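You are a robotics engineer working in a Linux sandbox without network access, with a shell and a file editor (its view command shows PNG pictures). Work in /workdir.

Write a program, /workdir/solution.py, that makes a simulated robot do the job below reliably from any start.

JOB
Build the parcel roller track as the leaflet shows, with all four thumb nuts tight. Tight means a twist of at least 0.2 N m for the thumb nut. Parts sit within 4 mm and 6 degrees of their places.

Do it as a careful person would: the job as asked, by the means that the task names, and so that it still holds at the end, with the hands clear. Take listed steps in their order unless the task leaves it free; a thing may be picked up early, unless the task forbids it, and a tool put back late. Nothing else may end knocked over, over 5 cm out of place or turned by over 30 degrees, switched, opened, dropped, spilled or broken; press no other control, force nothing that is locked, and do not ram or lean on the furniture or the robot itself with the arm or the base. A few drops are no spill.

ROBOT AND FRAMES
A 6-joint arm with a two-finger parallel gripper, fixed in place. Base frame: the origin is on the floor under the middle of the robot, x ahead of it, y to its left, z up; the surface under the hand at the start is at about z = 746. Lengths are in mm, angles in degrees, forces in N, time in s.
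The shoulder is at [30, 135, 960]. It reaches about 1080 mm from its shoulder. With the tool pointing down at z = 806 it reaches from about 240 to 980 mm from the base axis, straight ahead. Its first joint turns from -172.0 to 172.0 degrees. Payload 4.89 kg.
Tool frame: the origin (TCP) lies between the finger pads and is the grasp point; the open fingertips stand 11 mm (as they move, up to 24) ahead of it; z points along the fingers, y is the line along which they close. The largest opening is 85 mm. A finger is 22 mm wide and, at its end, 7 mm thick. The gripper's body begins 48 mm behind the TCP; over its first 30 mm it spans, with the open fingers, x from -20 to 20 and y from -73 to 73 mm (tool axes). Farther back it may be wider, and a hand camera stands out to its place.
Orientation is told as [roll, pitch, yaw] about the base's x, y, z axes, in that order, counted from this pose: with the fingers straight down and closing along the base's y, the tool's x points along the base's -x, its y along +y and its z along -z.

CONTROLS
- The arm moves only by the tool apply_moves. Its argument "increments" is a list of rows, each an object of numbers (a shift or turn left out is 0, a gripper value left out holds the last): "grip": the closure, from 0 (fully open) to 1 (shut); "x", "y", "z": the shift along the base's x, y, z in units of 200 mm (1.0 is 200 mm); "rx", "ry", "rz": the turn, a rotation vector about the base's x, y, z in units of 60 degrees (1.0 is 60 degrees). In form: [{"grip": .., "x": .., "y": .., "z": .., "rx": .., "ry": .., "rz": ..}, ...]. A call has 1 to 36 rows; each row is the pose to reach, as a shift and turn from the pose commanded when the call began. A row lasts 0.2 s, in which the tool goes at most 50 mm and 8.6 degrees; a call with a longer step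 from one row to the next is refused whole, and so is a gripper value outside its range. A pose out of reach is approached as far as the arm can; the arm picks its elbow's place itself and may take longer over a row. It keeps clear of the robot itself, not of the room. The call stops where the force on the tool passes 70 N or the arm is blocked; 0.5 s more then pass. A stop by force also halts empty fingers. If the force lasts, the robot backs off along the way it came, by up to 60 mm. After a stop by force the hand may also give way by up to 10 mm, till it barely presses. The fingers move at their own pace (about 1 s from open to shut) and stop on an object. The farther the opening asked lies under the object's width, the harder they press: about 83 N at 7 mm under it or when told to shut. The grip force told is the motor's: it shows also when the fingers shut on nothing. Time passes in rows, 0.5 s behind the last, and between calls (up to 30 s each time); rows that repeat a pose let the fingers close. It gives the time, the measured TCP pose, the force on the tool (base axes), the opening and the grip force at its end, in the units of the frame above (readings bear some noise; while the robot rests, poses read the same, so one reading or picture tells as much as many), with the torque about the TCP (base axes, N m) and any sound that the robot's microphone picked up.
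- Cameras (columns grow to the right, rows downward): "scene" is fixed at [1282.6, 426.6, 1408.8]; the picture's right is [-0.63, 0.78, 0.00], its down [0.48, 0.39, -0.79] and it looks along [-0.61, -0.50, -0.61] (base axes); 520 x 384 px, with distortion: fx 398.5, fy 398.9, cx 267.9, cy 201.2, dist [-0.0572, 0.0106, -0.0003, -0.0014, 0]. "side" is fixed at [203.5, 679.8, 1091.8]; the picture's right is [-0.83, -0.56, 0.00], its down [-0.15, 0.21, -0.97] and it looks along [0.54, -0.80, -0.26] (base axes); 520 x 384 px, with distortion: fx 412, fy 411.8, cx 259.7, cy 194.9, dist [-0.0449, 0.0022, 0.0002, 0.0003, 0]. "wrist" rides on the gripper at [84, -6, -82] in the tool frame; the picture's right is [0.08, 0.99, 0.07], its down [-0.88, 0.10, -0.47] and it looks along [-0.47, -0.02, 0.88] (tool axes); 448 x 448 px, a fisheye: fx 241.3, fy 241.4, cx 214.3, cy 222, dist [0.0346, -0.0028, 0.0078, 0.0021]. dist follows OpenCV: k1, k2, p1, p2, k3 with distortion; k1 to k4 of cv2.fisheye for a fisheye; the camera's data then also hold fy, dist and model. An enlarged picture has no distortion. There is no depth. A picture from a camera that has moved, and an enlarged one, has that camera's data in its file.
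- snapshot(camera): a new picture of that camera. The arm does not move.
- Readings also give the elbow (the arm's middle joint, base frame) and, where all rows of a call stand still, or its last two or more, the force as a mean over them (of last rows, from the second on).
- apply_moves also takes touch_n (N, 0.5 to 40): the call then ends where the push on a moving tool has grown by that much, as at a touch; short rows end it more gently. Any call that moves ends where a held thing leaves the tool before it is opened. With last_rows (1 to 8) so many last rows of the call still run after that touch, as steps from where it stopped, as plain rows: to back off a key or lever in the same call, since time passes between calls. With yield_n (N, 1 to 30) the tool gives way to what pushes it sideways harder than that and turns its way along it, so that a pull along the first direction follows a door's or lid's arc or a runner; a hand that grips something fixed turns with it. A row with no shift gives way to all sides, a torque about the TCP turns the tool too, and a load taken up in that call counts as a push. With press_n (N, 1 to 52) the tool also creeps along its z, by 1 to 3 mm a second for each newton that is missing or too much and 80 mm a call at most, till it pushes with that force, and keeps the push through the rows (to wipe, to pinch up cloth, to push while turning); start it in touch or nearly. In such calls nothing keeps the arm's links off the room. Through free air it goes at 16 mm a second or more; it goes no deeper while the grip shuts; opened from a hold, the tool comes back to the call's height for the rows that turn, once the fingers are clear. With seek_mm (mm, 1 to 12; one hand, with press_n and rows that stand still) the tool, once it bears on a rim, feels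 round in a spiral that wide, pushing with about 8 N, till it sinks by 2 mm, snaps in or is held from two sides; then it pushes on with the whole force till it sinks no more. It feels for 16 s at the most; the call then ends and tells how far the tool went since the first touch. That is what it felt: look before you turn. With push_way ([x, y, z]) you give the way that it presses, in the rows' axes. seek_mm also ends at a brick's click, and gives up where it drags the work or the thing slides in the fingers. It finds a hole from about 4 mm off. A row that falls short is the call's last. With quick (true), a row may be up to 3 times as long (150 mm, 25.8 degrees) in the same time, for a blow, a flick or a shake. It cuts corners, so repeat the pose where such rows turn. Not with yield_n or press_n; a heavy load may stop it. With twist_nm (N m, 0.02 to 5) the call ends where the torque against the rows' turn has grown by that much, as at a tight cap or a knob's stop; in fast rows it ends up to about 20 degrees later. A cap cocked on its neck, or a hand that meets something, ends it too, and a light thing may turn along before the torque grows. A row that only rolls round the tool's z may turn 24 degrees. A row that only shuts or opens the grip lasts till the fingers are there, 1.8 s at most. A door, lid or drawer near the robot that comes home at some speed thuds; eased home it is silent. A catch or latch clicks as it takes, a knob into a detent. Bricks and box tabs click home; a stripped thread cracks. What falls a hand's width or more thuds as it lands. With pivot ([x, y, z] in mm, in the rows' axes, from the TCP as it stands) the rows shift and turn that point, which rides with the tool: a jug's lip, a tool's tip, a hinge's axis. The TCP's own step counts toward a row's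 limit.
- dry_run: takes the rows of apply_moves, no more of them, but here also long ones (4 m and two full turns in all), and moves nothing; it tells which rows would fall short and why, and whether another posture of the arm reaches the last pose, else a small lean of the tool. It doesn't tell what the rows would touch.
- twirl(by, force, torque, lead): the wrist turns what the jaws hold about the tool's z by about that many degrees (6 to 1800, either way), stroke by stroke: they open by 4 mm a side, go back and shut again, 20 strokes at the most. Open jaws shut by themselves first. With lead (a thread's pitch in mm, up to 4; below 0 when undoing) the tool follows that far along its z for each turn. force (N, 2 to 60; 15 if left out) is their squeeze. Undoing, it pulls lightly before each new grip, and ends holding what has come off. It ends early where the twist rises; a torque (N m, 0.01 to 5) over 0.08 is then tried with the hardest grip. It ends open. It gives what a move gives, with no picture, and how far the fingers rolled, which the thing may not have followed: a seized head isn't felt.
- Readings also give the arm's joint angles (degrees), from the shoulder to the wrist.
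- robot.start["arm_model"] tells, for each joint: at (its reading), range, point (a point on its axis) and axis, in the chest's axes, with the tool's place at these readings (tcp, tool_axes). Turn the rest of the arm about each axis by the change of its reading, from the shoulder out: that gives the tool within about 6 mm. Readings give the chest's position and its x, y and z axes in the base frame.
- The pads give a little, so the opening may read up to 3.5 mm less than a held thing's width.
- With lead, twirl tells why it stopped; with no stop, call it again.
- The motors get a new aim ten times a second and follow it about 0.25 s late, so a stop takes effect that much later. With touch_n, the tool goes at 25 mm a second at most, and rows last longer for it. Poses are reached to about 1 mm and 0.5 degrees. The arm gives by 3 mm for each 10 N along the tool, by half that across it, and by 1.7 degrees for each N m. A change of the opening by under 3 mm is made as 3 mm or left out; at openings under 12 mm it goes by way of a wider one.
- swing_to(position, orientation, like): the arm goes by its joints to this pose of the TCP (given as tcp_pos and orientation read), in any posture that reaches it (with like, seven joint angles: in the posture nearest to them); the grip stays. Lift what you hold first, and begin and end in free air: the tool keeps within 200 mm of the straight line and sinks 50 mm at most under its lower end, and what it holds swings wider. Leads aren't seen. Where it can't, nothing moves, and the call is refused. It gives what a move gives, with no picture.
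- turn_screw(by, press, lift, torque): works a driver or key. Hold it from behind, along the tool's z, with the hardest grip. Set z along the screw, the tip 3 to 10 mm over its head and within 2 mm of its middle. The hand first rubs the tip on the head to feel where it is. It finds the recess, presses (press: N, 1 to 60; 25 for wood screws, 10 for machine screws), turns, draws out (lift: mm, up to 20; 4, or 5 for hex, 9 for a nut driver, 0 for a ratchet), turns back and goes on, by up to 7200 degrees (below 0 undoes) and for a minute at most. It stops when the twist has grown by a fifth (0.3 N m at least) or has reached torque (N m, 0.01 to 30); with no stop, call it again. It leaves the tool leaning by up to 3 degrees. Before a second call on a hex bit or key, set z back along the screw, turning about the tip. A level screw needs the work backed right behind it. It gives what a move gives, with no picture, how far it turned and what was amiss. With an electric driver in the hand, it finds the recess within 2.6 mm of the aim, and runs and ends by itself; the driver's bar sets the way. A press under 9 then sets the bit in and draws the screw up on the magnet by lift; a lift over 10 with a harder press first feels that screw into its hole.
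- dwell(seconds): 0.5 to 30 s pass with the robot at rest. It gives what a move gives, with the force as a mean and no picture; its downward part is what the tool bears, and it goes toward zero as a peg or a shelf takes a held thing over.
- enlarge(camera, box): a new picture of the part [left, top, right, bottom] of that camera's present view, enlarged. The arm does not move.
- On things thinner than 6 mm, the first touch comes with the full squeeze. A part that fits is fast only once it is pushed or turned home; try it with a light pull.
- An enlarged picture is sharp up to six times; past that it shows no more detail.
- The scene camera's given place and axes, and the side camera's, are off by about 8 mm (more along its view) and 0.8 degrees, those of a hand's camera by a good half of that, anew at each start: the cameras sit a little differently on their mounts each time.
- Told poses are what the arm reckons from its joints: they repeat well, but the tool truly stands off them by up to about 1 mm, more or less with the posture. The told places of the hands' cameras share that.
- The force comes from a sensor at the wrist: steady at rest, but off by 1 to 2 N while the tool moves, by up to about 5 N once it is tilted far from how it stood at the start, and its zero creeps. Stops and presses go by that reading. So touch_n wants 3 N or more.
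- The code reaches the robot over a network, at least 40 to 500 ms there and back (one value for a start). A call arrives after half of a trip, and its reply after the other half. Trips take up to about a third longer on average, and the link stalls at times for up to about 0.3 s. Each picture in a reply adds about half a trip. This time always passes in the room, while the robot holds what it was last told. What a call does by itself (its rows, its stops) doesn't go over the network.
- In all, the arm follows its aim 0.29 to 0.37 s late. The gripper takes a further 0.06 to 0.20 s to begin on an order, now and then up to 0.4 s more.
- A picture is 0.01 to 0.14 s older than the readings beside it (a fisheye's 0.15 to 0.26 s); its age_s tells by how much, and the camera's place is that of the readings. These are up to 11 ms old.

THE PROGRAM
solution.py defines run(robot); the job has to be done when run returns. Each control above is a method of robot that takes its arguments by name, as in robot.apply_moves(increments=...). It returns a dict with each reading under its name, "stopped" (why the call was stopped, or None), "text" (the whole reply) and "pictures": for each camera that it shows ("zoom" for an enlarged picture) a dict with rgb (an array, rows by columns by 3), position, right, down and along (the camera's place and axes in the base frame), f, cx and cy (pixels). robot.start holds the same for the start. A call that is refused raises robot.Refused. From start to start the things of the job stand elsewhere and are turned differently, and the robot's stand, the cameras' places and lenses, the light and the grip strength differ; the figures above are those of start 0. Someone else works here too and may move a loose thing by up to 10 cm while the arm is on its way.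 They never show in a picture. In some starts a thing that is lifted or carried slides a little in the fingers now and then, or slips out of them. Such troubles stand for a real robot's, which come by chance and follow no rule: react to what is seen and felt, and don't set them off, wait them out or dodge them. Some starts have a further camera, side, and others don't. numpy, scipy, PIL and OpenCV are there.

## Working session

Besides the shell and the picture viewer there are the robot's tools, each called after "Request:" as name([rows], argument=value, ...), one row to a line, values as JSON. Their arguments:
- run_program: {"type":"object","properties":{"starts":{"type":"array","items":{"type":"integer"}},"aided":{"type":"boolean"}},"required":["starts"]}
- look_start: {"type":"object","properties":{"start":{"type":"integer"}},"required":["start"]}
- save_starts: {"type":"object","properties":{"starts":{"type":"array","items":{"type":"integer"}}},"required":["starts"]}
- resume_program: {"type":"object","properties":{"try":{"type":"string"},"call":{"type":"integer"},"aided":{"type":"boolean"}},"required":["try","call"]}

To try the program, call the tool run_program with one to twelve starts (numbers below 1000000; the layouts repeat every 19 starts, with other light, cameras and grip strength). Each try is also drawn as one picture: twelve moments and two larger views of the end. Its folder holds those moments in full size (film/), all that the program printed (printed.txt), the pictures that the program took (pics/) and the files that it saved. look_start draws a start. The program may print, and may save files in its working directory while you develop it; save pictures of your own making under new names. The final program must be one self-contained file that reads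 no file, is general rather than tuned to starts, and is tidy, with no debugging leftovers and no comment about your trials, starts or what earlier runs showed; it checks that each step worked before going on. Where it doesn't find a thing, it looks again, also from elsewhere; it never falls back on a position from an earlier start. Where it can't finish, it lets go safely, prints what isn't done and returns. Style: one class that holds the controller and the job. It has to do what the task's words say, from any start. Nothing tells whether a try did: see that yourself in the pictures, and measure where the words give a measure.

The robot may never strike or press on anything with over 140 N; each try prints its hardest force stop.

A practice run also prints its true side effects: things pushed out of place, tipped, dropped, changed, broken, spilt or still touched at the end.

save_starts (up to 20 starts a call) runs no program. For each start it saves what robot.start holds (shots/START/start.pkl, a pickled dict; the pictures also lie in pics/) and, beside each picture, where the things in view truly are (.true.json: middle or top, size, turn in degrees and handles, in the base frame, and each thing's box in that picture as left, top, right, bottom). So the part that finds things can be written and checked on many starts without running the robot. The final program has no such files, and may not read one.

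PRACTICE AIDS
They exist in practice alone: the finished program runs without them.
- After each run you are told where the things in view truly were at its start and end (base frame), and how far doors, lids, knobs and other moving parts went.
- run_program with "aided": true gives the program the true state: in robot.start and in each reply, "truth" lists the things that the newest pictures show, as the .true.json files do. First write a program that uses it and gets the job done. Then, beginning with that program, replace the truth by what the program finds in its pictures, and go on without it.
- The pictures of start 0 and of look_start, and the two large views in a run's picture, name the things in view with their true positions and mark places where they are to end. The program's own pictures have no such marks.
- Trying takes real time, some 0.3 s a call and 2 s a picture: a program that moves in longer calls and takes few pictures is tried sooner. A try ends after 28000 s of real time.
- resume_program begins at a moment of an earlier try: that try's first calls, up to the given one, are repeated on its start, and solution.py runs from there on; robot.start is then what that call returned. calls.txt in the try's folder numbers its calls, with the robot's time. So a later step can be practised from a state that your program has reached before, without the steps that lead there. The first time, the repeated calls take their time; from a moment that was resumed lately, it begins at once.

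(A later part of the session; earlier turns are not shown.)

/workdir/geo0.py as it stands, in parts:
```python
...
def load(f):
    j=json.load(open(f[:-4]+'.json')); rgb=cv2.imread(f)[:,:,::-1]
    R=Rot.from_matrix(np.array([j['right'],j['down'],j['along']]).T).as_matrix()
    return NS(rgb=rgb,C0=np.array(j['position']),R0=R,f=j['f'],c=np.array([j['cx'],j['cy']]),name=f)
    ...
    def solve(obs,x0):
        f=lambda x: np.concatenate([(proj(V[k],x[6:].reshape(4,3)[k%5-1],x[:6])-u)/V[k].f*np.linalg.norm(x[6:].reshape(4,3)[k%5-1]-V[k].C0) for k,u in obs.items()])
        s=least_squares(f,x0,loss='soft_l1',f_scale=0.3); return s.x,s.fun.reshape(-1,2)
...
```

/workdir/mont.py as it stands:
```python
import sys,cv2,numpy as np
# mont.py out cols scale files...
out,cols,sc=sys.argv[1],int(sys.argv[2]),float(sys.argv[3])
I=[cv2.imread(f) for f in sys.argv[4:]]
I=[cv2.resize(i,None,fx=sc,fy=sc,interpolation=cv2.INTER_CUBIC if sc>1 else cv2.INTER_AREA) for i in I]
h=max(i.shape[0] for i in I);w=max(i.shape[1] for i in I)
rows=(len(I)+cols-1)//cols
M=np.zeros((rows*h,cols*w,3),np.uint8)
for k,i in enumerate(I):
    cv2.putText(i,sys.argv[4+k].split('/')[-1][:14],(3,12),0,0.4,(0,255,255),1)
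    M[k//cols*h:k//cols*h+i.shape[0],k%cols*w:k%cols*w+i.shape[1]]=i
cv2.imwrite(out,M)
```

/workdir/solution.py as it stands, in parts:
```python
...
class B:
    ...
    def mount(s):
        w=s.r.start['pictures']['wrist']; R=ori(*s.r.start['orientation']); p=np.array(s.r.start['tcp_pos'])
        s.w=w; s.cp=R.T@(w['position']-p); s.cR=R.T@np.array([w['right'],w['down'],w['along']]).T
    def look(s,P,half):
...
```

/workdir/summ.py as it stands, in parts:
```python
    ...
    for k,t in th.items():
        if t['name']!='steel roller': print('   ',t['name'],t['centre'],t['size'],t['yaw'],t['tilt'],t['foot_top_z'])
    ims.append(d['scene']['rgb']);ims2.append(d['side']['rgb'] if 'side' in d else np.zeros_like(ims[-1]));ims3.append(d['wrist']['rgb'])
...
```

View /workdir/pics/m.png

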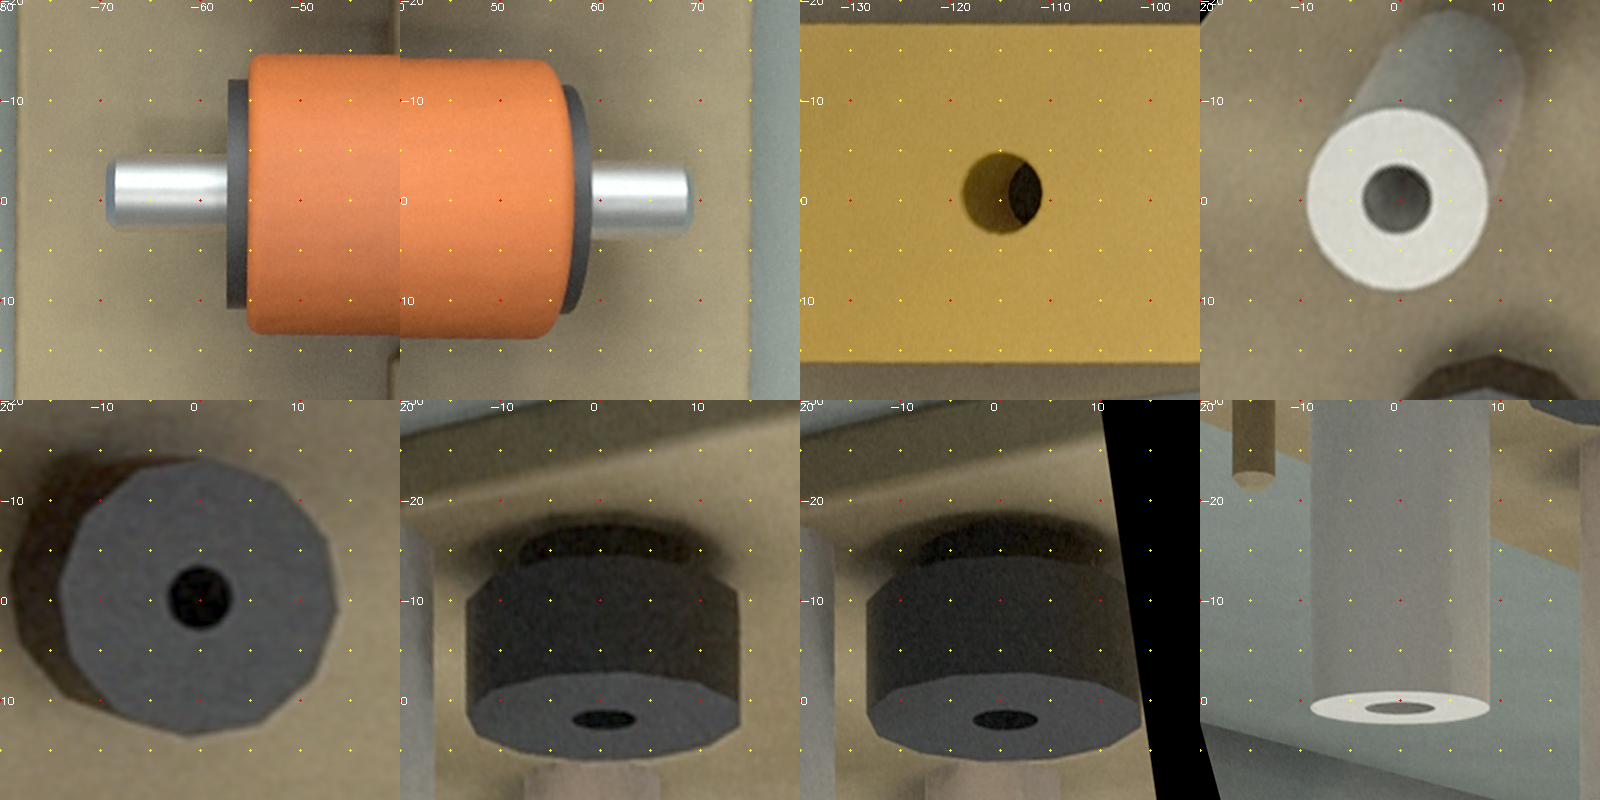

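```bash
mkdir -p /workdir/src && cd /workdir
cat > src/a_vision.py <<'E'
"""Builds the parcel roller track: rollers, end stop, spacers, guide rails and thumb nuts.

All things are found with the hand camera, by fitting the edges of their known shapes to enlarged
pictures. The kit's size, the table's height and the camera's seat are measured on the track frame.
Lengths are in mm, angles in degrees and poses are 4 x 4 matrices in the base frame.
"""
from functools import lru_cache
from itertools import product
from types import SimpleNamespace as Record

import cv2
import numpy as np
from scipy.spatial.transform import Rotation

X, Y, Z = np.eye(3)

# The kit at its nominal size. The frame's origin is under its middle, with x toward the end stop.
NOTCHES = [-165.0 + 42 * k for k in range(8)]
STOP_SLOT = 168.0
STUDS = [(u, v) for v in (-80.0, 80.0) for u in (-115.0, 115.0)]
PLATE_TOP, WALL_TOP, STUD_TOP = 6.0, 44.0, 79.0
CUTS = [(u, 4.5, 28.0) for u in NOTCHES] + [(STOP_SLOT, 3.6, 12.0)]  # middle, half width, floor
TEETH = list(zip([-190.0] + [u + w for u, w, _ in CUTS], [u - w for u, w, _ in CUTS] + [190.0]))

# Each solid is (middle, half sizes, axis round which it is a cylinder or None for a box).
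ROLLER = [((0, 0, 0), (55, 14, 14), 0), ((0, 0, 0), (57, 11.5, 11.5), 0), ((0, 0, 0), (69, 4, 4), 0)]
SOLIDS = {
    "steel roller": ROLLER,
    "brake roller": ROLLER,
    "end stop": [((0, 0, 0), (69, 3, 35), None)],
    "spacer": [((0, 0, 0), (9, 9, 24), 2)],
    "guide rail": [((0, 0, 0), (150, 17, 5), None)],
    "thumb nut": [((0, 0, 2.5), (13.75, 13.75, 5.5), 2), ((0, 0, -5.5), (8, 8, 2.5), 2)],
    "stud": [((0, 0, -37), (3, 3, 36), 2)],
    "frame": [((0, 0, 3), (190, 98, 3), None)]
    + [((-13, v, 17), (177, 3, 11), None) for v in (-62, 62)]
    + [(((a + b) / 2, v, 25), ((b - a) / 2 - 1, 3, 19), None) for a, b in TEETH for v in (-62, 62)]
    + [((u, v, 42), (3, 3, 36), 2) for u, v in STUDS],
}

# How the logarithms of red, green and blue change across an edge, going out of a face of that look.
ANY, BRIGHT, DARK, BLUE, YELLOW, RED = range(6)
STEPS = np.array([[0, 0, 0], [-1 / 3] * 3, [1 / 3] * 3, [1, 0, -1], [-0.5, -0.5, 1], [-1, 1, 0]], np.float32)


# ---------------------------------------------------------------- poses

def unit(v):
    return v / (np.linalg.norm(v, axis=-1, keepdims=True) + 1e-12)


def turn(vector):
    """The matrix of a rotation vector in degrees."""
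    return Rotation.from_rotvec(vector, degrees=True).as_matrix()


def turn_vector(matrix):
    return Rotation.from_matrix(matrix).as_rotvec(degrees=True)


def pose(place=(0, 0, 0), axes=None):
    result = np.eye(4)
    result[:3, 3] = place
    if axes is not None:
        result[:3, :3] = axes
    return result


def shifted(at, shift):
    return pose(at[:3, 3] + shift, at[:3, :3])


def carry(at, points):
    """Points given in the frame of a pose, in the frame that the pose is given in."""
    return np.asarray(points, float) @ at[:3, :3].T + at[:3, 3]


def within(at, points):
    """The reverse of carry."""
    return (np.asarray(points, float) - at[:3, 3]) @ at[:3, :3]


def heading(v):
    return float(np.degrees(np.arctan2(v[1], v[0])))


def angle_between(a, b):
    return float(np.degrees(np.arccos(np.clip(unit(a) @ unit(b), -1, 1))))


def wrapped(angle):
    return (angle + 180) % 360 - 180


# ---------------------------------------------------------------- shapes

def thing(kind, at, size, solids=None):
    return Record(kind=kind, at=at, size=size, solids=solids or SOLIDS[kind], match=0.0)


def distance_to(item, points):
    """How far points lie outside a thing (below 0: inside)."""
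    local = within(item.at, points) / item.size
    least = np.full(local.shape[:-1], np.inf)
    for middle, half, axis in item.solids:
        over = np.abs(local - middle) - half
        if axis is not None:
            across = np.linalg.norm(np.delete(local - middle, axis, -1), axis=-1)
            over = np.stack([over[..., axis], across - half[axis - 1]], -1)
        least = np.minimum(least, np.linalg.norm(np.maximum(over, 0), axis=-1) + np.minimum(over.max(-1), 0))
    return least * item.size


def hidden_by(item, points, eye):
    """Which points a thing hides from the eye."""
    local = within(item.at, points) / item.size
    ray = within(item.at, eye) / item.size - local + 1e-9
    hidden = np.zeros(len(local), bool)
    for middle, half, axis in item.solids:
        start, half = local - middle, np.array(half) - 0.3
        a, b = (-half - start) / ray, (half - start) / ray
        enter, leave = np.minimum(a, b).max(1), np.maximum(a, b).min(1)
        if axis is not None:
            s, r = np.delete(start, axis, 1), np.delete(ray, axis, 1)
            rr = (r * r).sum(1)
            nearest = -(s * r).sum(1) / rr
            spread = np.sqrt(np.maximum(nearest ** 2 - ((s * s).sum(1) - half[axis - 1] ** 2) / rr, 0))
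            enter, leave = np.maximum(enter, nearest - spread), np.minimum(leave, nearest + spread)
        hidden |= np.maximum(enter, 0) < np.minimum(leave, 1)
    return hidden


def line_edge(a, b, out, look, step):
    """Samples of a straight edge; each row holds point, tangent, outward direction and look."""
    a, b = np.asarray(a, float), np.asarray(b, float)
    n = max(1, round(np.linalg.norm(b - a) / step))
    points = a + np.outer((np.arange(n) + 0.5) / n, b - a)
    return np.hstack([points, np.tile([*unit(b - a), *out, look], (n, 1))])


def ring_edge(middle, axis, radius, look, n, eye=None):
    """Samples of the rim of a face that looks along axis; given the eye, only its part in the outline."""
    angles = np.arange(n) * 2 * np.pi / n
    out = np.outer(np.cos(angles), Y) + np.outer(np.sin(angles), np.cross(axis, Y))
    points = middle + radius * out
    rows = np.column_stack([points, np.cross(axis, out), out, np.full(n, look)])
    if eye is None:
        return rows
    rows[:, 6:9] += axis
    return rows[(((eye - points) * out).sum(1) > 0) != ((eye - points) @ axis > 0)]


def flank_edges(a, b, radius, eye, look, step):
    """The two lines in the outline of a cylinder from a to b."""
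    axis = unit(b - a)
    toward = eye - a - (eye - a) @ axis * axis
    if np.linalg.norm(toward) < 1.5 * radius:
        return []
    near = radius / np.linalg.norm(toward)
    outs = [near * unit(toward) + side * np.sqrt(1 - near ** 2) * np.cross(axis, unit(toward)) for side in (-1, 1)]
    return [line_edge(a + radius * out, b + radius * out, out, look, step) for out in outs]


def box_edges(middle, half, eye, look, step, creases=True):
    rows = []
    for (i, j, k), si, sj in product(((0, 1, 2), (1, 2, 0), (2, 0, 1)), (-1, 1), (-1, 1)):
        a, b, along = si * np.eye(3)[i], sj * np.eye(3)[j], np.eye(3)[k] * (half[k] - 1)
        centre = np.asarray(middle) + a * half[i] + b * half[j]
        facing = int((eye - centre) @ a > 0) + int((eye - centre) @ b > 0)
        if facing == 1 or facing == 2 and creases:
            rows.append(line_edge(centre - along, centre + along, a + b, look if facing == 1 else ANY,
                                  min(step, half[k] / 3)))
    return rows


def stud_edges(top, eye):
    return flank_edges(top - 11.5 * Z, top - 1.5 * Z, 3.0, eye, ANY, 1) + [ring_edge(top, Z, 2.2, ANY, 20)]


@lru_cache(maxsize=1)
def wall_edges():
    rows = []
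    for (a, b), v in product(TEETH, (-62, 62)):
        rows += [line_edge((a + 4, v + s, WALL_TOP), (b - 4, v + s, WALL_TOP), s * Y, ANY, 6) for s in (-3, 3)]
    for (u, half, _), v, side in product(CUTS, (-62, 62), (-1, 1)):
        lip = u + side * (half + 2)
        rows.append(line_edge((lip, v - 2.4, WALL_TOP), (lip, v + 2.4, WALL_TOP), X, ANY, 1.6))
    return rows


def edges_of(kind, eye):
    """The edges that a thing shows to an eye, both in the thing's own frame."""
    if kind == "frame":
        rows = box_edges(*SOLIDS[kind][0][:2], eye, BLUE, 5, creases=False) + wall_edges()
        for u, v in STUDS:
            rows += stud_edges(np.array([u, v, STUD_TOP]), eye)
    elif kind == "stud":
        rows = stud_edges(0 * Z, eye)
    elif kind == "end stop":
        rows = box_edges(*SOLIDS[kind][0][:2], eye, RED, 4)
    elif kind == "guide rail":
        up = Z * np.sign(eye[2])
        rows = box_edges(*SOLIDS[kind][0][:2], eye, YELLOW, 6)
        rows += [ring_edge(u * X + 5 * up, up, 4.0, DARK, 20) for u in (-115, 115)]
    elif kind == "spacer":
        up = Z if eye[2] > 0 else -Z
        rows = flank_edges(-23 * Z, 23 * Z, 9.0, eye, ANY, 3)
        rows += [ring_edge(24 * up, up, 9.0, ANY, 40), ring_edge(24 * up, up, 3.5, DARK, 20),
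                 ring_edge(-24 * up, -up, 9.0, ANY, 24, eye)]
    elif kind == "thumb nut":
        rows = flank_edges(-2 * Z, 7 * Z, 13.75, eye, ANY, 3)
        if eye[2] > 0:
            rows += [ring_edge(8 * Z, Z, 13.75, ANY, 48), ring_edge(8 * Z, Z, 3.2, DARK, 24),
                     ring_edge(-3 * Z, -Z, 13.75, ANY, 24, eye)]
        else:
            rows += [ring_edge(-3 * Z, -Z, 13.75, ANY, 48), ring_edge(-8 * Z, -Z, 3.2, DARK, 24),
                     ring_edge(-8 * Z, -Z, 8.0, ANY, 24), ring_edge(8 * Z, Z, 13.75, ANY, 24, eye)]
    else:
        rows = flank_edges(-53 * X, 53 * X, 14.0, eye, ANY, 4)
        for end in (-X, X):
            rows += flank_edges(59 * end, 68 * end, 4.0, eye, ANY, 2)
            rows += [ring_edge(55 * end, end, 13.0, ANY, 24), ring_edge(57 * end, end, 11.5, ANY, 24, eye),
                     ring_edge(68.7 * end, end, 3.6, ANY, 12, eye)]
    return np.vstack(rows)


# ---------------------------------------------------------------- pictures

def camera_pose(picture):
    axes = np.column_stack([picture["right"], picture["down"], picture["along"]])
    return pose(picture["position"], Rotation.from_matrix(axes).as_matrix())


def view_of(picture, seat, hand=()):
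    """An enlarged picture made ready for measuring. seat.error corrects the camera's told pose."""
    rgb = cv2.GaussianBlur(np.asarray(picture["rgb"], np.float32), (0, 0), 0.8)
    return Record(rgb=rgb, told=camera_pose(picture), seat=seat, hand=list(hand),
                  f=picture["f"], centre=np.array([picture["cx"], picture["cy"]]))


def eye_of(view):
    return view.told @ view.seat.error


def project(view, points):
    local = within(eye_of(view), points)
    return view.centre + view.f * local[..., :2] / np.maximum(local[..., 2:], 1.0)


def in_picture(view, pixels, margin=2):
    return ((pixels >= margin) & (pixels < np.array(view.rgb.shape[1::-1]) - 1 - margin)).all(-1)


def colours_at(view, pixels):
    return cv2.remap(view.rgb, pixels.astype(np.float32), None, cv2.INTER_LINEAR, borderMode=cv2.BORDER_REPLICATE)


def logs(rgb):
    return np.log(rgb + 8)


def strength(change, looks):
    """How well changes of log colour suit edges of the given looks."""
    return np.where(looks == ANY, np.sqrt((change ** 2).mean(-1)), (change * STEPS[looks]).sum(-1))


def visible_edges(item, view, others):
    """The samples of a thing's edges that a view shows: points, pixels, outward normals and looks."""
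    eye = eye_of(view)[:3, 3]
    rows = edges_of(item.kind, within(item.at, eye) / item.size)
    points = carry(item.at, rows[:, :3] * item.size)
    keep = in_picture(view, project(view, points), 4)
    for other in [item, *others, *view.hand]:
        if keep.any():
            keep[keep] = ~hidden_by(other, points[keep], eye)
    rows, points = rows[keep], points[keep]
    pixels = project(view, points)
    along, out = (project(view, points + 0.1 * rows[:, k:k + 3] @ item.at[:3, :3].T) - pixels for k in (3, 6))
    normals = unit(along[:, ::-1] * [1, -1])
    normals[(normals * out).sum(1) < 0] *= -1
    return points, pixels, normals, rows[:, 9].astype(int)


def find_edges(view, pixels, normals, looks, reach):
    """How many pixels along its normal each sample's edge lies (nan: none within reach)."""
    n = int(min(reach.max(), 60)) + 4
    steps = np.arange(-n, n + 1)
    across = pixels[:, None] + steps[:, None] * normals[:, None]
    along = (normals[:, ::-1] * [1, -1])[:, None]
    profile = np.mean([colours_at(view, across + k * along) for k in (-1.2, 0, 1.2)], 0)
    power = strength(np.gradient(logs(profile), axis=1), looks[:, None])
    peak = (power >= np.roll(power, 1, 1)) & (power > np.roll(power, -1, 1)) & (power > 0.014)
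    worth = np.sqrt(np.clip(power, 0, 0.12)) * np.exp(-(steps / reach[:, None]) ** 2)
    worth *= peak & (np.abs(steps) <= np.minimum(reach[:, None] + 0.5, n - 4))
    best, each = np.clip(worth.argmax(1), 3, 2 * n - 3), np.arange(len(pixels))
    # The logarithm pulls an edge to its dark side, so its exact place is taken from the plain colours.
    slope = np.linalg.norm(np.gradient(profile, axis=1), axis=2)
    best += np.argmax([slope[each, best + k] for k in (-1, 0, 1)], 0) - 1
    a, b, c = (slope[each, best + k] for k in (-1, 0, 1))
    exact = steps[best] + np.clip(0.5 * (c - a) / np.maximum(2 * b - a - c, 1e-6), -0.5, 0.5)
    return np.where(worth.max(1) > 0, exact, np.nan)


def edge_misses(item, view, others, reach):
    """For each visible sample: its point, the normal of the plane of sight that holds the edge
    found for it, its distance from that plane and the size of a pixel there."""
    points, pixels, normals, looks = visible_edges(item, view, others)
    if not len(points):
        return points, points, np.zeros(0), np.zeros(0)
    eye = eye_of(view)
    planes = np.column_stack([normals, -(normals * (pixels - view.centre)).sum(1) / view.f])
    grain = within(eye, points)[:, 2] / view.f / np.linalg.norm(planes, axis=1)
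    offsets = find_edges(view, pixels, normals, looks, np.maximum(reach / grain, 2.0))
    return points, unit(planes) @ eye[:3, :3].T, -offsets * grain, grain


def fit(item, views, slack, reaches=(3, 1.5, 0.8, 0.5), others=(), axes=np.eye(3), calibrate=False):
    """Moves a thing till its edges lie on those in the views; item.match tells the share that do.

    slack is how far it is expected to be off: three shifts and three turns about axes. With
    calibrate, its size and the camera's seat are fitted too.
    """
    seat = views[0].seat
    prior = 1 / np.array([*slack[:3], *np.radians(slack[3:]), 0.05, 5, 5, 5, 0.01, 0.01, 0.01])[:13 if calibrate else 6]
    gone = np.zeros(len(prior))
    if calibrate:
        gone[7:] = [*seat.error[:3, 3], *np.radians(turn_vector(seat.error[:3, :3]))]
    item.match, item.seen = 0.0, 0
    for reach in reaches:
        rows, misses, grains = [], [], []
        for view in views:
            points, planes, miss, grain = edge_misses(item, view, others, reach)
            arm, eye = points - item.at[:3, 3], eye_of(view)
            rows.append(np.column_stack([
                planes @ axes, np.cross(arm, planes) @ axes, (planes * arm).sum(1),
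                -planes @ eye[:3, :3], np.cross(planes, points - eye[:3, 3]) @ eye[:3, :3]])[:, :len(prior)])
            misses.append(miss)
            grains.append(grain)
        rows, miss, grain = np.vstack(rows), np.concatenate(misses), np.concatenate(grains)
        found = np.isfinite(miss)
        if found.sum() < 10:
            item.match = 0.0
            return item
        rows, miss, noise = rows[found], miss[found], np.hypot(0.4 * grain[found], 0.12)
        step = np.zeros(len(prior))
        for width in (1, 0.6, 0.35, 0.2):
            weight = 0.25 / noise ** 2 / (1 + ((miss + rows @ step) / np.maximum(width * reach, noise)) ** 2) ** 2
            step = -np.linalg.solve(rows.T * weight @ rows + np.diag(prior ** 2),
                                    rows.T * weight @ miss + prior ** 2 * gone)
        gone += step
        item.at = pose(item.at[:3, 3] + axes @ step[:3], turn(np.degrees(axes @ step[3:6])) @ item.at[:3, :3])
        if calibrate:
            item.size *= 1 + step[6]
            seat.error = seat.error @ pose(step[7:10], turn(np.degrees(step[10:])))
        item.match, item.seen = (np.abs(miss + rows @ step) < 2.5 * noise).sum() / len(found), len(found)
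    return item


def plan_of(views, middle, half, grain, axes=np.eye(3)):
    """The views laid on a square of the plane through middle: colours, where they hold, and the points."""
    ticks = np.arange(-half, half, grain)
    points = middle + ticks[None, :, None] * axes[:, 0] + ticks[:, None, None] * axes[:, 1]
    total, weights = np.zeros(points.shape, np.float32), np.zeros(points.shape[:2], np.float32)
    for view in views:
        pixels = project(view, points)
        weight = np.clip(np.minimum(pixels, np.array(view.rgb.shape[1::-1]) - 1 - pixels).min(-1), 0, 30)
        total += colours_at(view, pixels) * weight[..., None]
        weights += weight
    return total / np.maximum(weights, 1e-6)[..., None], weights > 0, points
E
cat > dev.py <<'E'
import json,glob,sys,time
import numpy as np,cv2
np.set_printoptions(precision=2,suppress=True,linewidth=170)
for f in sorted(glob.glob('/workdir/src/[a-y]_*.py')): exec(compile(open(f).read(),f,'exec'))
def loadpic(f):
    j=json.load(open(f[:-4]+'.json')); j['rgb']=cv2.imread(f)[:,:,::-1]; return j
def overlay(view,items,others=(),sc=2,reach=0.5):
    im=cv2.resize((255*(np.clip(view.rgb,0,255)/255)**0.75).astype(np.uint8)[:,:,::-1],None,fx=sc,fy=sc,interpolation=cv2.INTER_CUBIC)
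    for it in items:
        P,_,m,g=edge_misses(it,view,[o for o in others if o is not it],reach)
        for u,mm,gg in zip(project(view,P),m,g):
            ok=abs(mm)<2.5*np.hypot(.4*gg,.12)
            cv2.circle(im,tuple(int(round(x)) for x in (u+.5)*sc-.5),1,(0,255,0) if ok else (0,0,255),-1)
    return im
def sheet(ims,cols,name='/workdir/pics/m.png'):
    h=max(i.shape[0] for i in ims);w=max(i.shape[1] for i in ims); rows=(len(ims)+cols-1)//cols
    M=np.zeros((rows*h,cols*w,3),np.uint8)
    for k,i in enumerate(ims): M[k//cols*h:k//cols*h+i.shape[0],k%cols*w:k%cols*w+i.shape[1]]=i
    cv2.imwrite(name,M)
E
cat > t1.py <<'E'
from dev import *
fs=sorted(glob.glob('runs/006_start3/pics/*_zoom.png'))
for groups in (range(9),(0,1,4,5),(0,1,4,5,6),(0,1,4,7,8),(1,4,5,6),(0,2,7,8)):
    seat=Record(error=np.eye(4))
    V=[view_of(loadpic(f),seat) for f in fs]
    fr=thing('frame',pose([599,123,748],turn(-87*Z)),0.97)
    t=time.time()
    W=[V[5*g] for g in groups]
    fit(fr,W,(20,20,20,.01,.01,10),(15,10,6,3,1.5),calibrate=True)
    p=lambda:print(fr.at[:3,3],round(heading(fr.at[:3,0]),2),round(fr.size,4),round(fr.match,2),seat.error[:3,3],turn_vector(seat.error[:3,:3]),round(time.time()-t,1))
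    p()
    fit(fr,[V[5*g+k] for g in groups for k in (1,2,3,4)],(20,20,20,.01,.01,10),(2,1,.6,.5),calibrate=True)
    p();print()
    if len(groups)==9: sheet([overlay(V[k],[fr],sc=1.3) for k in (0,1,2,7,26,27)],3)
E
python3 t1.py
```

```text
[596.2  127.58 744.66] -88.72 0.9963 0.88 [ 1.52 -0.14  6.25] [0.08 0.24 0.32] 0.3
[596.22 127.61 744.76] -88.64 0.997 0.81 [1.43 0.48 6.11] [0.24 0.23 0.26] 0.7

[596.22 127.56 746.01] -88.82 1.0106 0.87 [2.18 1.86 0.37] [0.1  0.18 0.4 ] 0.1
[596.16 127.52 744.53] -88.59 0.9785 0.81 [ 0.78 -1.11 12.36] [0.21 0.28 0.24] 0.3

[596.22 127.56 744.76] -88.83 0.9958 0.87 [ 1.72 -0.12  6.3 ] [0.07 0.19 0.41] 0.2
[596.15 127.51 743.96] -88.62 0.9683 0.81 [ 0.75 -2.26 16.12] [0.2  0.24 0.25] 0.4

[596.19 127.6  744.33] -88.73 1.0102 0.89 [1.71 0.92 2.04] [0.09 0.24 0.34] 0.2
[596.25 127.59 744.28] -88.73 1.0302 0.83 [ 2.17  2.67 -4.35] [0.15 0.18 0.33] 0.4

[596.28 127.57 745.03] -88.8 1.0062 0.86 [1.91 0.59 2.58] [0.04 0.2  0.38] 0.1
[596.17 127.53 744.07] -88.59 0.9728 0.81 [ 0.82 -1.77 14.61] [0.22 0.25 0.23] 0.3

[596.13 127.54 744.65] -88.83 0.9968 0.9 [ 1.45 -0.19  6.26] [0.06 0.21 0.43] 0.1
[596.09 127.61 744.88] -88.76 0.9918 0.82 [ 1.53 -0.31  7.7 ] [0.16 0.17 0.36] 0.3
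```

View /workdir/pics/m.png

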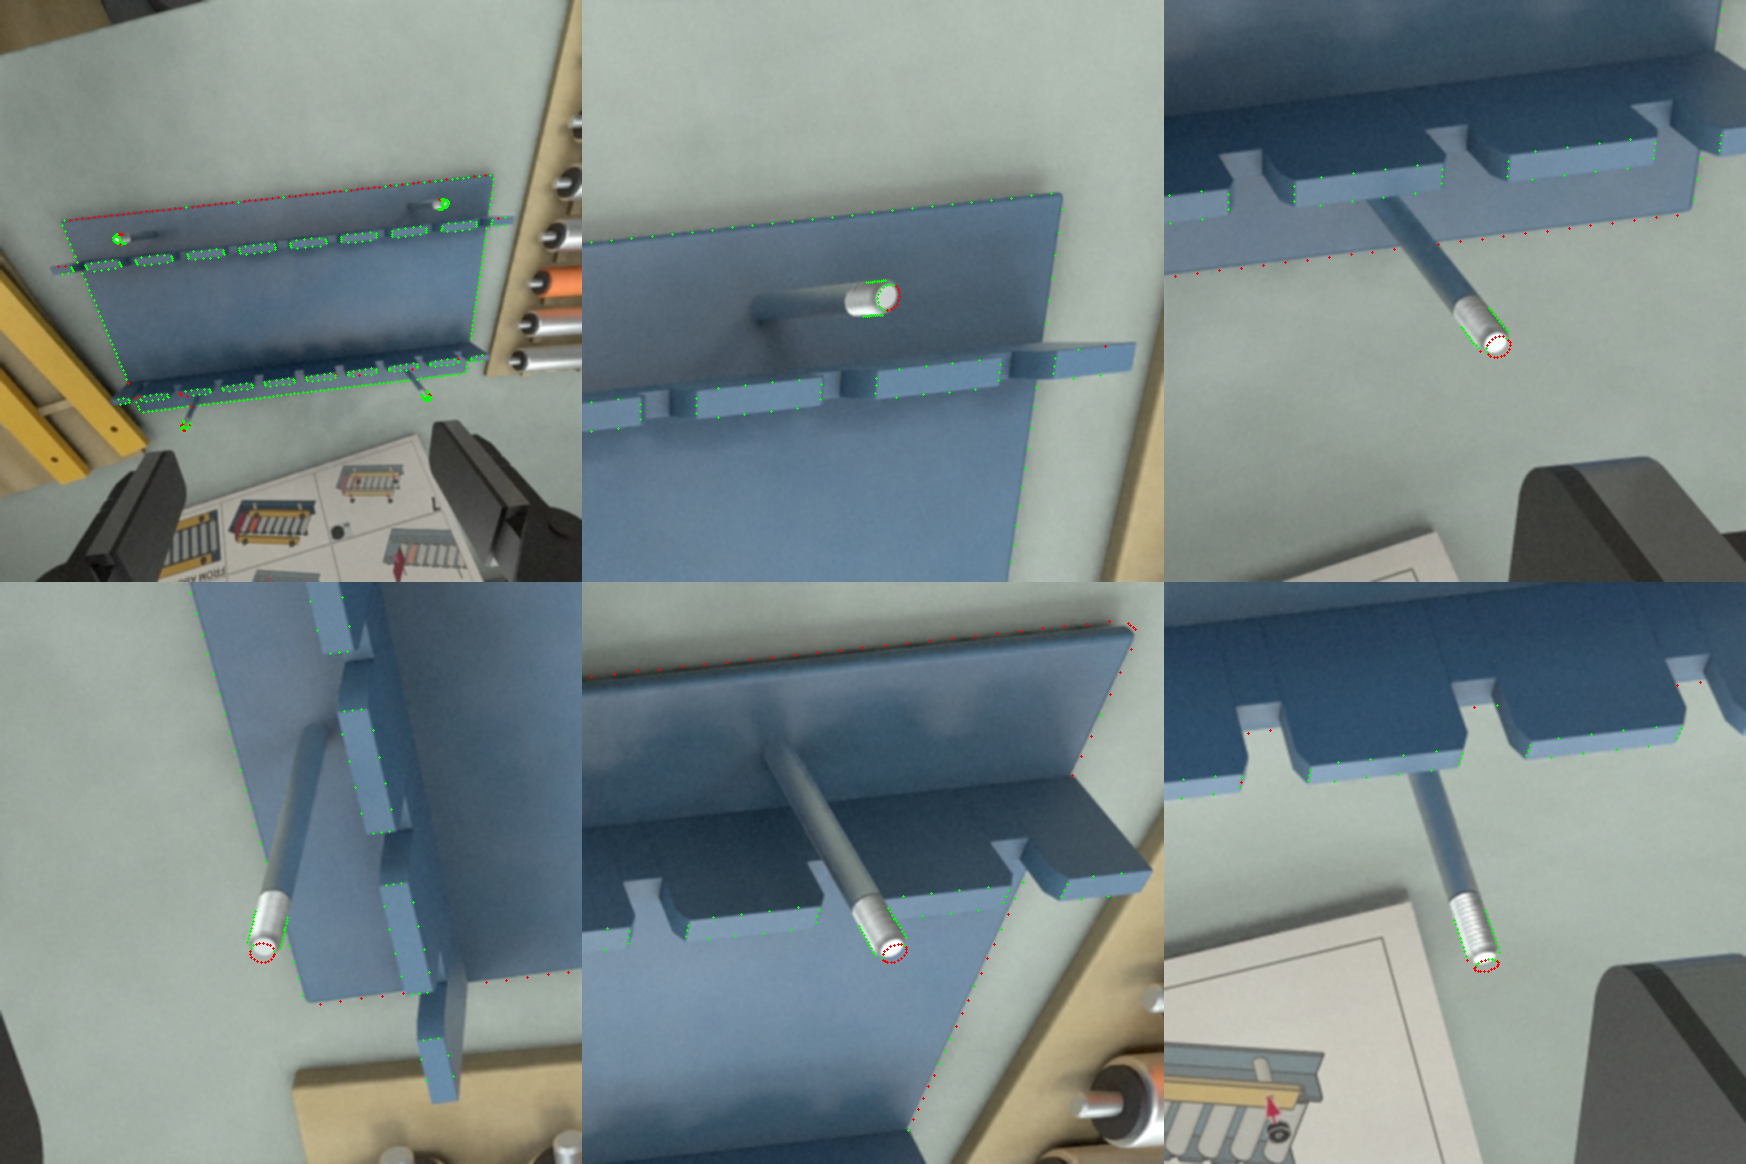

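```bash
cd /workdir && cat > t2.py <<'E'
import dev
from dev import *
fs=sorted(glob.glob('runs/006_start3/pics/*_zoom.png'))
seat=Record(error=pose([1.22,.39,5.66],turn([.2,.25,.25])))
V=[view_of(loadpic(f),seat) for f in fs]
V=[v for k,v in enumerate(V[:53]) if k>=45 or k%5]
fr=thing('frame',pose([596.16,127.6,743.2],turn(-88.6*Z)),0.998)
names='wallz vout vin lip su sv tipr platez0 platez1 plateu platev notchu studr'.split()
g=dict(zip(names,[45,65,59,2,115,80,2.2,0.5,5.7,189.7,97.7,0,3.0]))
def eo(kind,eye,g=g):
    rows=box_edges((0,0,(g['platez0']+g['platez1'])/2),(g['plateu'],g['platev'],(g['platez1']-g['platez0'])/2),eye,BLUE,5,False)
    for (a,b),v in product(TEETH,(-1,1)):
        rows+=[line_edge((a+4,v*s,g['wallz']),(b-4,v*s,g['wallz']),Y,ANY,6) for s in (g['vout'],g['vin'])]
    for (u,half,_),v,side in product(CUTS,(-62,62),(-1,1)):
        lip=u+side*(half+g['lip'])+g['notchu']; rows.append(line_edge((lip,v-2.4,g['wallz']),(lip,v+2.4,g['wallz']),X,ANY,1.6))
    for u,v in product((-1,1),(-1,1)):
        top=np.array([u*g['su'],v*g['sv'],79]); rows+=flank_edges(top-11.5*Z,top-1.5*Z,g['studr'],eye,ANY,1)+[ring_edge(top,Z,g['tipr'],ANY,20)]
    return np.vstack(rows)
dev.edges_of=eo
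free=[n for n in names if n!='su']
for it in range(8):
    reach=1.5 if it<3 else .6
    R=[];M=[];G=[]
    for v in V:
        P,pl,m,gr=edge_misses(fr,v,(),reach); eye=eye_of(v); arm=P-fr.at[:3,3]
        e=within(fr.at,eye[:3,3])/fr.size; E0=eo('',e)[:,:3]; L=within(fr.at,P)/fr.size
        idx=np.linalg.norm(L[:,None]-E0[None],axis=2).argmin(1)
        J=[]
        for n in free:
            g2=dict(g); g2[n]+=1e-4; J.append((((eo('',e,g2)[:,:3]-E0)[idx]/1e-4)@fr.at[:3,:3].T*pl).sum(1))
        R.append(np.column_stack([pl,np.cross(arm,pl)[:,2],(pl*arm).sum(1),-pl@eye[:3,:3],np.cross(pl,P-eye[:3,3])@eye[:3,:3]]+J)); M.append(m)
    R=np.vstack(R);M=np.concatenate(M);ok=np.isfinite(M);R=R[ok];M=M[ok]
    s=np.zeros(R.shape[1])
    for w in (1,.5,.3,.2):
        W=1/(1+((M+R@s)/max(w*reach,.2))**2)**2; s=-np.linalg.solve(R.T*W@R+1e-3*np.eye(len(s)),R.T*W@M)
    fr.at=pose(fr.at[:3,3]+s[:3],turn(np.degrees(s[3])*Z)@fr.at[:3,:3]); fr.size*=1+s[4]; seat.error=seat.error@pose(s[5:8],turn(np.degrees(s[8:11])))
    for n,d in zip(free,s[11:]): g[n]+=d
print(fr.at[:3,3],heading(fr.at[:3,0]),fr.size,seat.error[:3,3],turn_vector(seat.error[:3,:3]),np.median(np.abs(M)),{k:round(float(v),2) for k,v in g.items()})
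E
python3 t2.py
```

```text
[596.21 127.6  743.11] -88.71686002238613 0.9960506529850411 [1.47 0.01 6.58] [0.17 0.2  0.33] 0.08160771672316808 {'wallz': 45.76, 'vout': 64.93, 'vin': 59.1, 'lip': 2.01, 'su': 115.0, 'sv': 79.99, 'tipr': 1.98, 'platez0': 3.53, 'platez1': 7.21, 'plateu': 189.84, 'platev': 97.9, 'notchu': 0.0, 'studr': 3.0}
```

```bash
cd /workdir && python3 - <<'E'
f='src/a_vision.py'; s=open(f).read()
s=s.replace("6.0, 44.0, 79.0","8.0, 46.0, 79.2").replace("4.5, 28.0","4.5, 30.0").replace("3.6, 12.0","3.6, 14.0")
s=s.replace("((0, 0, 3), (190, 98, 3), None)","((0, 0, 5.5), (189.8, 97.8, 2), None)").replace("(-13, v, 17)","(-13, v, 19)").replace("v, 25), ((b","v, 27), ((b")
s=s.replace("ring_edge(top, Z, 2.2,","ring_edge(top, Z, 2.0,")
open(f,'w').write(s)
E
cat > src/c_arm.py <<'E'


# ---------------------------------------------------------------- arm and hand

WIDEST = 85.0
FINGERS_DOWN = np.diag([-1.0, 1.0, -1.0])


def tool_axes(yaw, pitch=0.0, roll=0.0):
    return Rotation.from_euler("xyz", [roll, pitch, yaw], degrees=True).as_matrix() @ FINGERS_DOWN


def fingertip(opening):
    """How far the fingertips stand ahead of the TCP."""
    return 24.3 - 57.2 + np.sqrt(57.2 ** 2 - (opening / 2 - 5.8) ** 2)


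def hand(at, opening):
    """The gripper with its camera, as a thing."""
    tip, gap = fingertip(opening), opening / 2
    solids = [((0, 0, -63), (20, 73, 15), None), ((0, 0, -190), (48, 48, 112), 2), ((88, 0, -102), (24, 26, 17), None)]
    for side in (-1, 1):
        solids += [((0, side * (gap + 3.7), tip - 19), (11.5, 3.7, 19), None),
                   ((0, side * (gap + 7), tip - 28), (11.5, 7, 12), None),
                   ((0, side * (gap + 16), (tip - 84) / 2), (19, 16, (tip + 12) / 2), None)]
    return thing("hand", at, 1.0, solids)


def arm_pose(model, joints):
    """The tool's pose in the chest's frame at these joint angles, and its Jacobian (per degree)."""
    chain, points, axes = np.eye(4), [], []
    for angle, point, axis in zip(joints - model["at"], np.array(model["point"]), np.array(model["axis"])):
        points.append(carry(chain, point))
        axes.append(chain[:3, :3] @ axis)
        spin = turn(angle * axis)
        chain = chain @ pose(point - spin @ point, spin)
    tool = chain @ pose(model["tcp"], np.array(model["tool_axes"]).T)
    return tool, np.vstack([np.radians(np.cross(axes, tool[:3, 3] - np.array(points))).T, np.array(axes).T])


def arm_joints(model, goal):
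    """Joint angles, elbow up, for a pose in the chest's frame; None where it is out of reach."""
    joints = np.array(model["at"], float)
    joints[0] += heading(goal[:3, 3]) - heading(model["tcp"])
    tool, _ = arm_pose(model, joints)
    joints[-1] += heading(tool[:3, :3].T @ goal[:3, 0])
    for _ in range(30):
        tool, jacobian = arm_pose(model, joints)
        miss = np.r_[goal[:3, 3] - tool[:3, 3], turn_vector(goal[:3, :3] @ tool[:3, :3].T)]
        if np.abs(miss).max() < 0.2:
            joints[-1] = wrapped(joints[-1])
            return joints
        step = jacobian.T @ np.linalg.solve(jacobian @ jacobian.T + 0.02 * np.eye(6), miss)
        joints += step * min(1, 20 / np.abs(step).max())
    return None
E
cat > src/d_job.py <<'E'


class TrackBuilder:
    def __init__(self, robot):
        self.robot = robot
        start = robot.start
        self.model = start["arm_model"]
        self.chest = pose(start["chest position"], np.array(start["chest axes"]).T)
        self.take(start)
        self.aim = self.tool
        self.lens = start["pictures"]["wrist"]
        self.mount = np.linalg.inv(self.tool) @ camera_pose(self.lens)
        self.seat = Record(error=np.eye(4))
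        self.table = 750.0
        self.size = 1.0

    def take(self, reply):
        self.reply = reply
        self.tool = pose(reply["tcp_pos"], tool_axes(*reply["orientation"][::-1]))
        self.opening = reply["gripper_width"]
        return reply

    def joints_for(self, goal, bend=14):
        joints = arm_joints(self.model, np.linalg.inv(self.chest) @ goal)
        if joints is None or joints[3] < bend:
            return None
        low, high = np.array(self.model["range"]).T
        return joints if ((joints > low + 6) & (joints < high - 6))[high > low].all() else None

    def steps_between(self, start, goal, speed):
        twist = wrapped(heading(goal[:3, 1]) - heading(start[:3, 1]))
        if abs(twist) > 20 or np.linalg.norm(goal[:2, 3] - start[:2, 3]) > 100:
            a, b = (arm_joints(self.model, np.linalg.inv(self.chest) @ end) for end in (start, goal))
            if a is not None and b is not None:
                twist += 360 * round((b[0] - b[-1] - a[0] + a[-1] - twist) / 360)
        tilt = turn_vector(turn(-twist * Z) @ goal[:3, :3] @ start[:3, :3].T)
        shift = goal[:3, 3] - start[:3, 3]
        n = int(np.ceil(max(np.linalg.norm(shift) / (0.2 * speed), (abs(twist) + np.linalg.norm(tilt)) / 8.2, 1e-6)))
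        return [pose(start[:3, 3] + k * shift, turn(k * twist * Z) @ turn(k * tilt) @ start[:3, :3])
                for k in np.arange(1, n + 1) / n]

    def send(self, steps, opening=None, **options):
        for first in range(0, len(steps), 36):
            rows = []
            for step in steps[first:first + 36]:
                change = [*(step[:3, 3] - self.aim[:3, 3]) / 200, *turn_vector(step[:3, :3] @ self.aim[:3, :3].T) / 60]
                rows.append(dict(zip(("x", "y", "z", "rx", "ry", "rz"), map(float, change))))
                if opening is not None:
                    rows[-1]["grip"] = float(np.clip(1 - opening / WIDEST, 0, 1))
            self.take(self.robot.apply_moves(increments=rows, **options))
            self.aim = step
            if self.reply["stopped"] or "press_n" in options:
                self.aim = self.tool
                return False
        return True

    def move(self, *goals, speed=240, opening=None, rest=2, **options):
        steps = [self.aim]
        for goal in goals:
            steps += self.steps_between(steps[-1], goal, speed)
        return self.send(steps[1:] + steps[-1:] * rest, opening, **options)

    def camera(self, tool=None):
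        return (self.tool if tool is None else tool) @ self.mount @ self.seat.error

    def zoom(self, point, half):
        """An enlarged view from the hand camera of what lies within about half of a point."""
        local = within(self.camera(), point)
        rim = (local[:2] + half * np.array([[-1, 0], [1, 0], [0, -1], [0, 1]])) / max(local[2], 20)
        lens = self.lens
        matrix = np.array([[lens["f"], 0, lens["cx"]], [0, lens["fy"], lens["cy"]], [0, 0, 1]])
        pixels = cv2.fisheye.distortPoints(rim[None], matrix, np.array(lens["dist"], float))[0]
        side = np.clip(np.ptp(pixels, axis=0).max() / 2, 24, 175)
        middle = np.clip((pixels.min(0) + pixels.max(0)) / 2, side, np.array(lens["rgb"].shape[1::-1]) - 1 - side)
        box = [int(round(edge)) for edge in (*(middle - side), *(middle + side))]
        picture = self.robot.enlarge(camera="wrist", box=box)["pictures"]["zoom"]
        return view_of(picture, self.seat, [hand(self.tool, self.opening)])

    def viewpoint(self, point, distance, yaw=None, pitch=0.0, roll=0.0):
        """A reachable tool pose from which the camera sees a point clear of the fingers: from straight
        above with pitch and roll at 0, else from as near to that as the arm gets."""
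        outward = unit(np.array([point[0], point[1], 0]))
        for slant, swivel in product((0, 8, 16, 24, 32, 40, -12, -24), (0, 25, -25)):
            axes = (turn(slant * np.cross(outward, Z))
                    @ tool_axes((heading(point) if yaw is None else yaw) + swivel, 8 + pitch, roll))
            goal = pose(point - axes @ (self.mount[:3, 3] + distance * turn(-8 * Y) @ Z), axes)
            if self.joints_for(goal, 24) is not None:
                return goal
        return None
E
cat > collect.py <<'E'
import sys,pickle; sys.path.insert(0,'/workdir')
from dev import *
def run(robot):
    b=TrackBuilder(robot); D={}; T={}
    def note():
        for t in b.reply.get('truth',[]): T[(t['name'],tuple(np.round(np.array(t['centre'])/8)))]=t
    def z(tag,p,h):
        v=b.zoom(np.array(p,float),h); D.setdefault(tag,[]).append((b.tool,b.opening,sorted(glob.glob('pics/*_zoom.png'))[-1]))
    note(); fr=[t for t in T.values() if t['name']=='track frame'][0]
    log=open('log.txt','w')
    def go(g):
        b.move(g,rest=3); note(); print(g[:3,3],b.tool[:3,3]-g[:3,3],turn_vector(b.tool[:3,:3]@g[:3,:3].T),b.reply['joint angles'],b.joints_for(g),b.reply['stopped'],file=log)
    P=np.array([660,-50,750.]); go(b.viewpoint(P,430)); z('over',P,420)
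    F=pose([*fr['centre'][:2],fr['foot_top_z'][0]],turn(fr['yaw']*Z)); yaw=wrapped(2*(fr['yaw']+90))/2
    if F[1,0]>0: F=F@pose(axes=turn(180*Z))
    go(b.viewpoint(carry(F,[0,250,100]),330,yaw,-22)); z('leaf',carry(F,[0,250,100]),300)
    for u,v,h in ((-110,180,40),(110,180,40)): z('leaf',carry(F,[u,v,h]),130)
    for u,d,y,p,r in ((0,400,0,-22,0),(-100,210,0,15,0),(-60,260,-90,0,0),(0,300,0,0,25),(100,210,0,0,-22),(60,260,90,0,0)):
        go(b.viewpoint(carry(F,[u,0,40]),d,yaw+y,p,r))
        if abs(u)<80:
            for k in (-100,100): z('cal',carry(F,[k+u/2,0,40]),110)
        else:
            for k in (-60,60): z('cal',carry(F,[u*1.2,k,40]),70)
    for x,y in ((480,350),(780,350),(780,-100),(780,-450),(450,-500),(480,-100)):
        P=np.array([x,y,750.]); go(b.viewpoint(P,390,0))
        for a,c in product((-115,115),repeat=2): z(('st',x,y),P+[a,c,0],120)
    pickle.dump((D,list(T.values()),b.mount),open('data.pkl','wb'))
E
cp collect.py solution.py
```

```text
(no output)
```

Request:
run_program(starts=[9,18], aided=true)

```text
start 9: the program ran to its end; ended at 65 s after 54 calls; force stops 0; side effects: none; picture: runs/007_start9/film.png
truly, at the start (base frame, mm): track frame middle [814.0, 57.0, 788.0], turned -61.0 degrees; steel roller middle [545.0, 351.0, 770.0], turned 8.0 degrees; steel roller middle [627.0, 370.0, 770.0], turned 9.0 degrees; steel roller middle [670.0, 369.0, 770.0], turned 8.0 degrees; steel roller middle [711.0, 375.0, 770.0], turned -172.0 degrees; steel roller middle [753.0, 381.0, 770.0], turned 8.0 degrees; steel roller middle [795.0, 387.0, 770.0], turned 8.0 degrees; brake roller middle [587.0, 357.0, 770.0], turned 8.0 degrees; steel roller middle [836.0, 392.0, 770.0], turned 8.0 degrees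; spacer middle [622.0, -298.0, 772.0], turned -115.0 degrees; spacer middle [742.0, -398.0, 780.0], turned -170.0 degrees; spacer middle [697.0, -437.0, 780.0], turned -24.0 degrees; spacer middle [868.0, -290.0, 780.0], turned -21.0 degrees; guide rail middle [780.0, -210.0, 771.0], turned -167.0 degrees; guide rail middle [793.0, -273.0, 771.0], turned -161.0 degrees; end stop middle [927.0, -341.0, 791.0], turned 103.0 degrees
truly, at the end (base frame, mm): track frame middle [814.0, 57.0, 788.0], turned -61.0 degrees; steel roller middle [545.0, 351.0, 770.0], turned 8.0 degrees; steel roller middle [627.0, 370.0, 770.0], turned 9.0 degrees; steel roller middle [670.0, 369.0, 770.0], turned 8.0 degrees; steel roller middle [711.0, 375.0, 770.0], turned -172.0 degrees; steel roller middle [753.0, 381.0, 770.0], turned 8.0 degrees; steel roller middle [795.0, 387.0, 770.0], turned 8.0 degrees; brake roller middle [587.0, 357.0, 770.0], turned 8.0 degrees; steel roller middle [836.0, 392.0, 770.0], turned 8.0 degrees; spacer middle [622.0, -298.0, 772.0], turned -115.0 degrees; spacer middle [742.0, -398.0, 780.0], turned -170.0 degrees; spacer middle [697.0, -437.0, 780.0], turned -24.0 degrees; spacer middle [868.0, -290.0, 780.0], turned -21.0 degrees; guide rail middle [780.0, -210.0, 771.0], turned -167.0 degrees; guide rail middle [793.0, -273.0, 771.0], turned -161.0 degrees; end stop middle [927.0, -341.0, 791.0], turned 103.0 degrees

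start 18: the program ran to its end; ended at 48 s after 54 calls; force stops 0; side effects: none; picture: runs/007_start18/film.png
truly, at the start (base frame, mm): track frame middle [577.0, -249.0, 782.0], turned -112.0 degrees; steel roller middle [586.0, 46.0, 765.0], turned 169.0 degrees; steel roller middle [548.0, 53.0, 765.0], turned -11.0 degrees; steel roller middle [625.0, 39.0, 765.0], turned -11.0 degrees; steel roller middle [664.0, 31.0, 765.0], turned -11.0 degrees; steel roller middle [703.0, 24.0, 765.0], turned -11.0 degrees; steel roller middle [741.0, 17.0, 765.0], turned -11.0 degrees; brake roller middle [509.0, 60.0, 765.0], turned 169.0 degrees; steel roller middle [780.0, 9.0, 765.0], turned -11.0 degrees; spacer middle [313.0, -577.0, 775.0], turned 122.0 degrees; spacer middle [294.0, -649.0, 753.0], turned 169.0 degrees; spacer middle [389.0, -604.0, 775.0], turned -21.0 degrees; spacer middle [449.0, -620.0, 775.0], turned 101.0 degrees; guide rail middle [502.0, -466.0, 766.0], turned 167.0 degrees; guide rail middle [463.0, -531.0, 766.0], turned 162.0 degrees; end stop middle [535.0, -642.0, 785.0], turned 72.0 degrees
truly, at the end (base frame, mm): track frame middle [577.0, -249.0, 782.0], turned -112.0 degrees; steel roller middle [586.0, 46.0, 765.0], turned 169.0 degrees; steel roller middle [548.0, 53.0, 765.0], turned -11.0 degrees; steel roller middle [625.0, 39.0, 765.0], turned -11.0 degrees; steel roller middle [664.0, 31.0, 765.0], turned -11.0 degrees; steel roller middle [703.0, 24.0, 765.0], turned -11.0 degrees; steel roller middle [741.0, 17.0, 765.0], turned -11.0 degrees; brake roller middle [509.0, 60.0, 765.0], turned 169.0 degrees; steel roller middle [780.0, 9.0, 765.0], turned -11.0 degrees; spacer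 middle [313.0, -577.0, 775.0], turned 122.0 degrees; spacer middle [294.0, -649.0, 753.0], turned 169.0 degrees; spacer middle [389.0, -604.0, 775.0], turned -21.0 degrees; spacer middle [449.0, -620.0, 775.0], turned 101.0 degrees; guide rail middle [502.0, -466.0, 766.0], turned 167.0 degrees; guide rail middle [463.0, -531.0, 766.0], turned 162.0 degrees; end stop middle [535.0, -642.0, 785.0], turned 72.0 degrees
```

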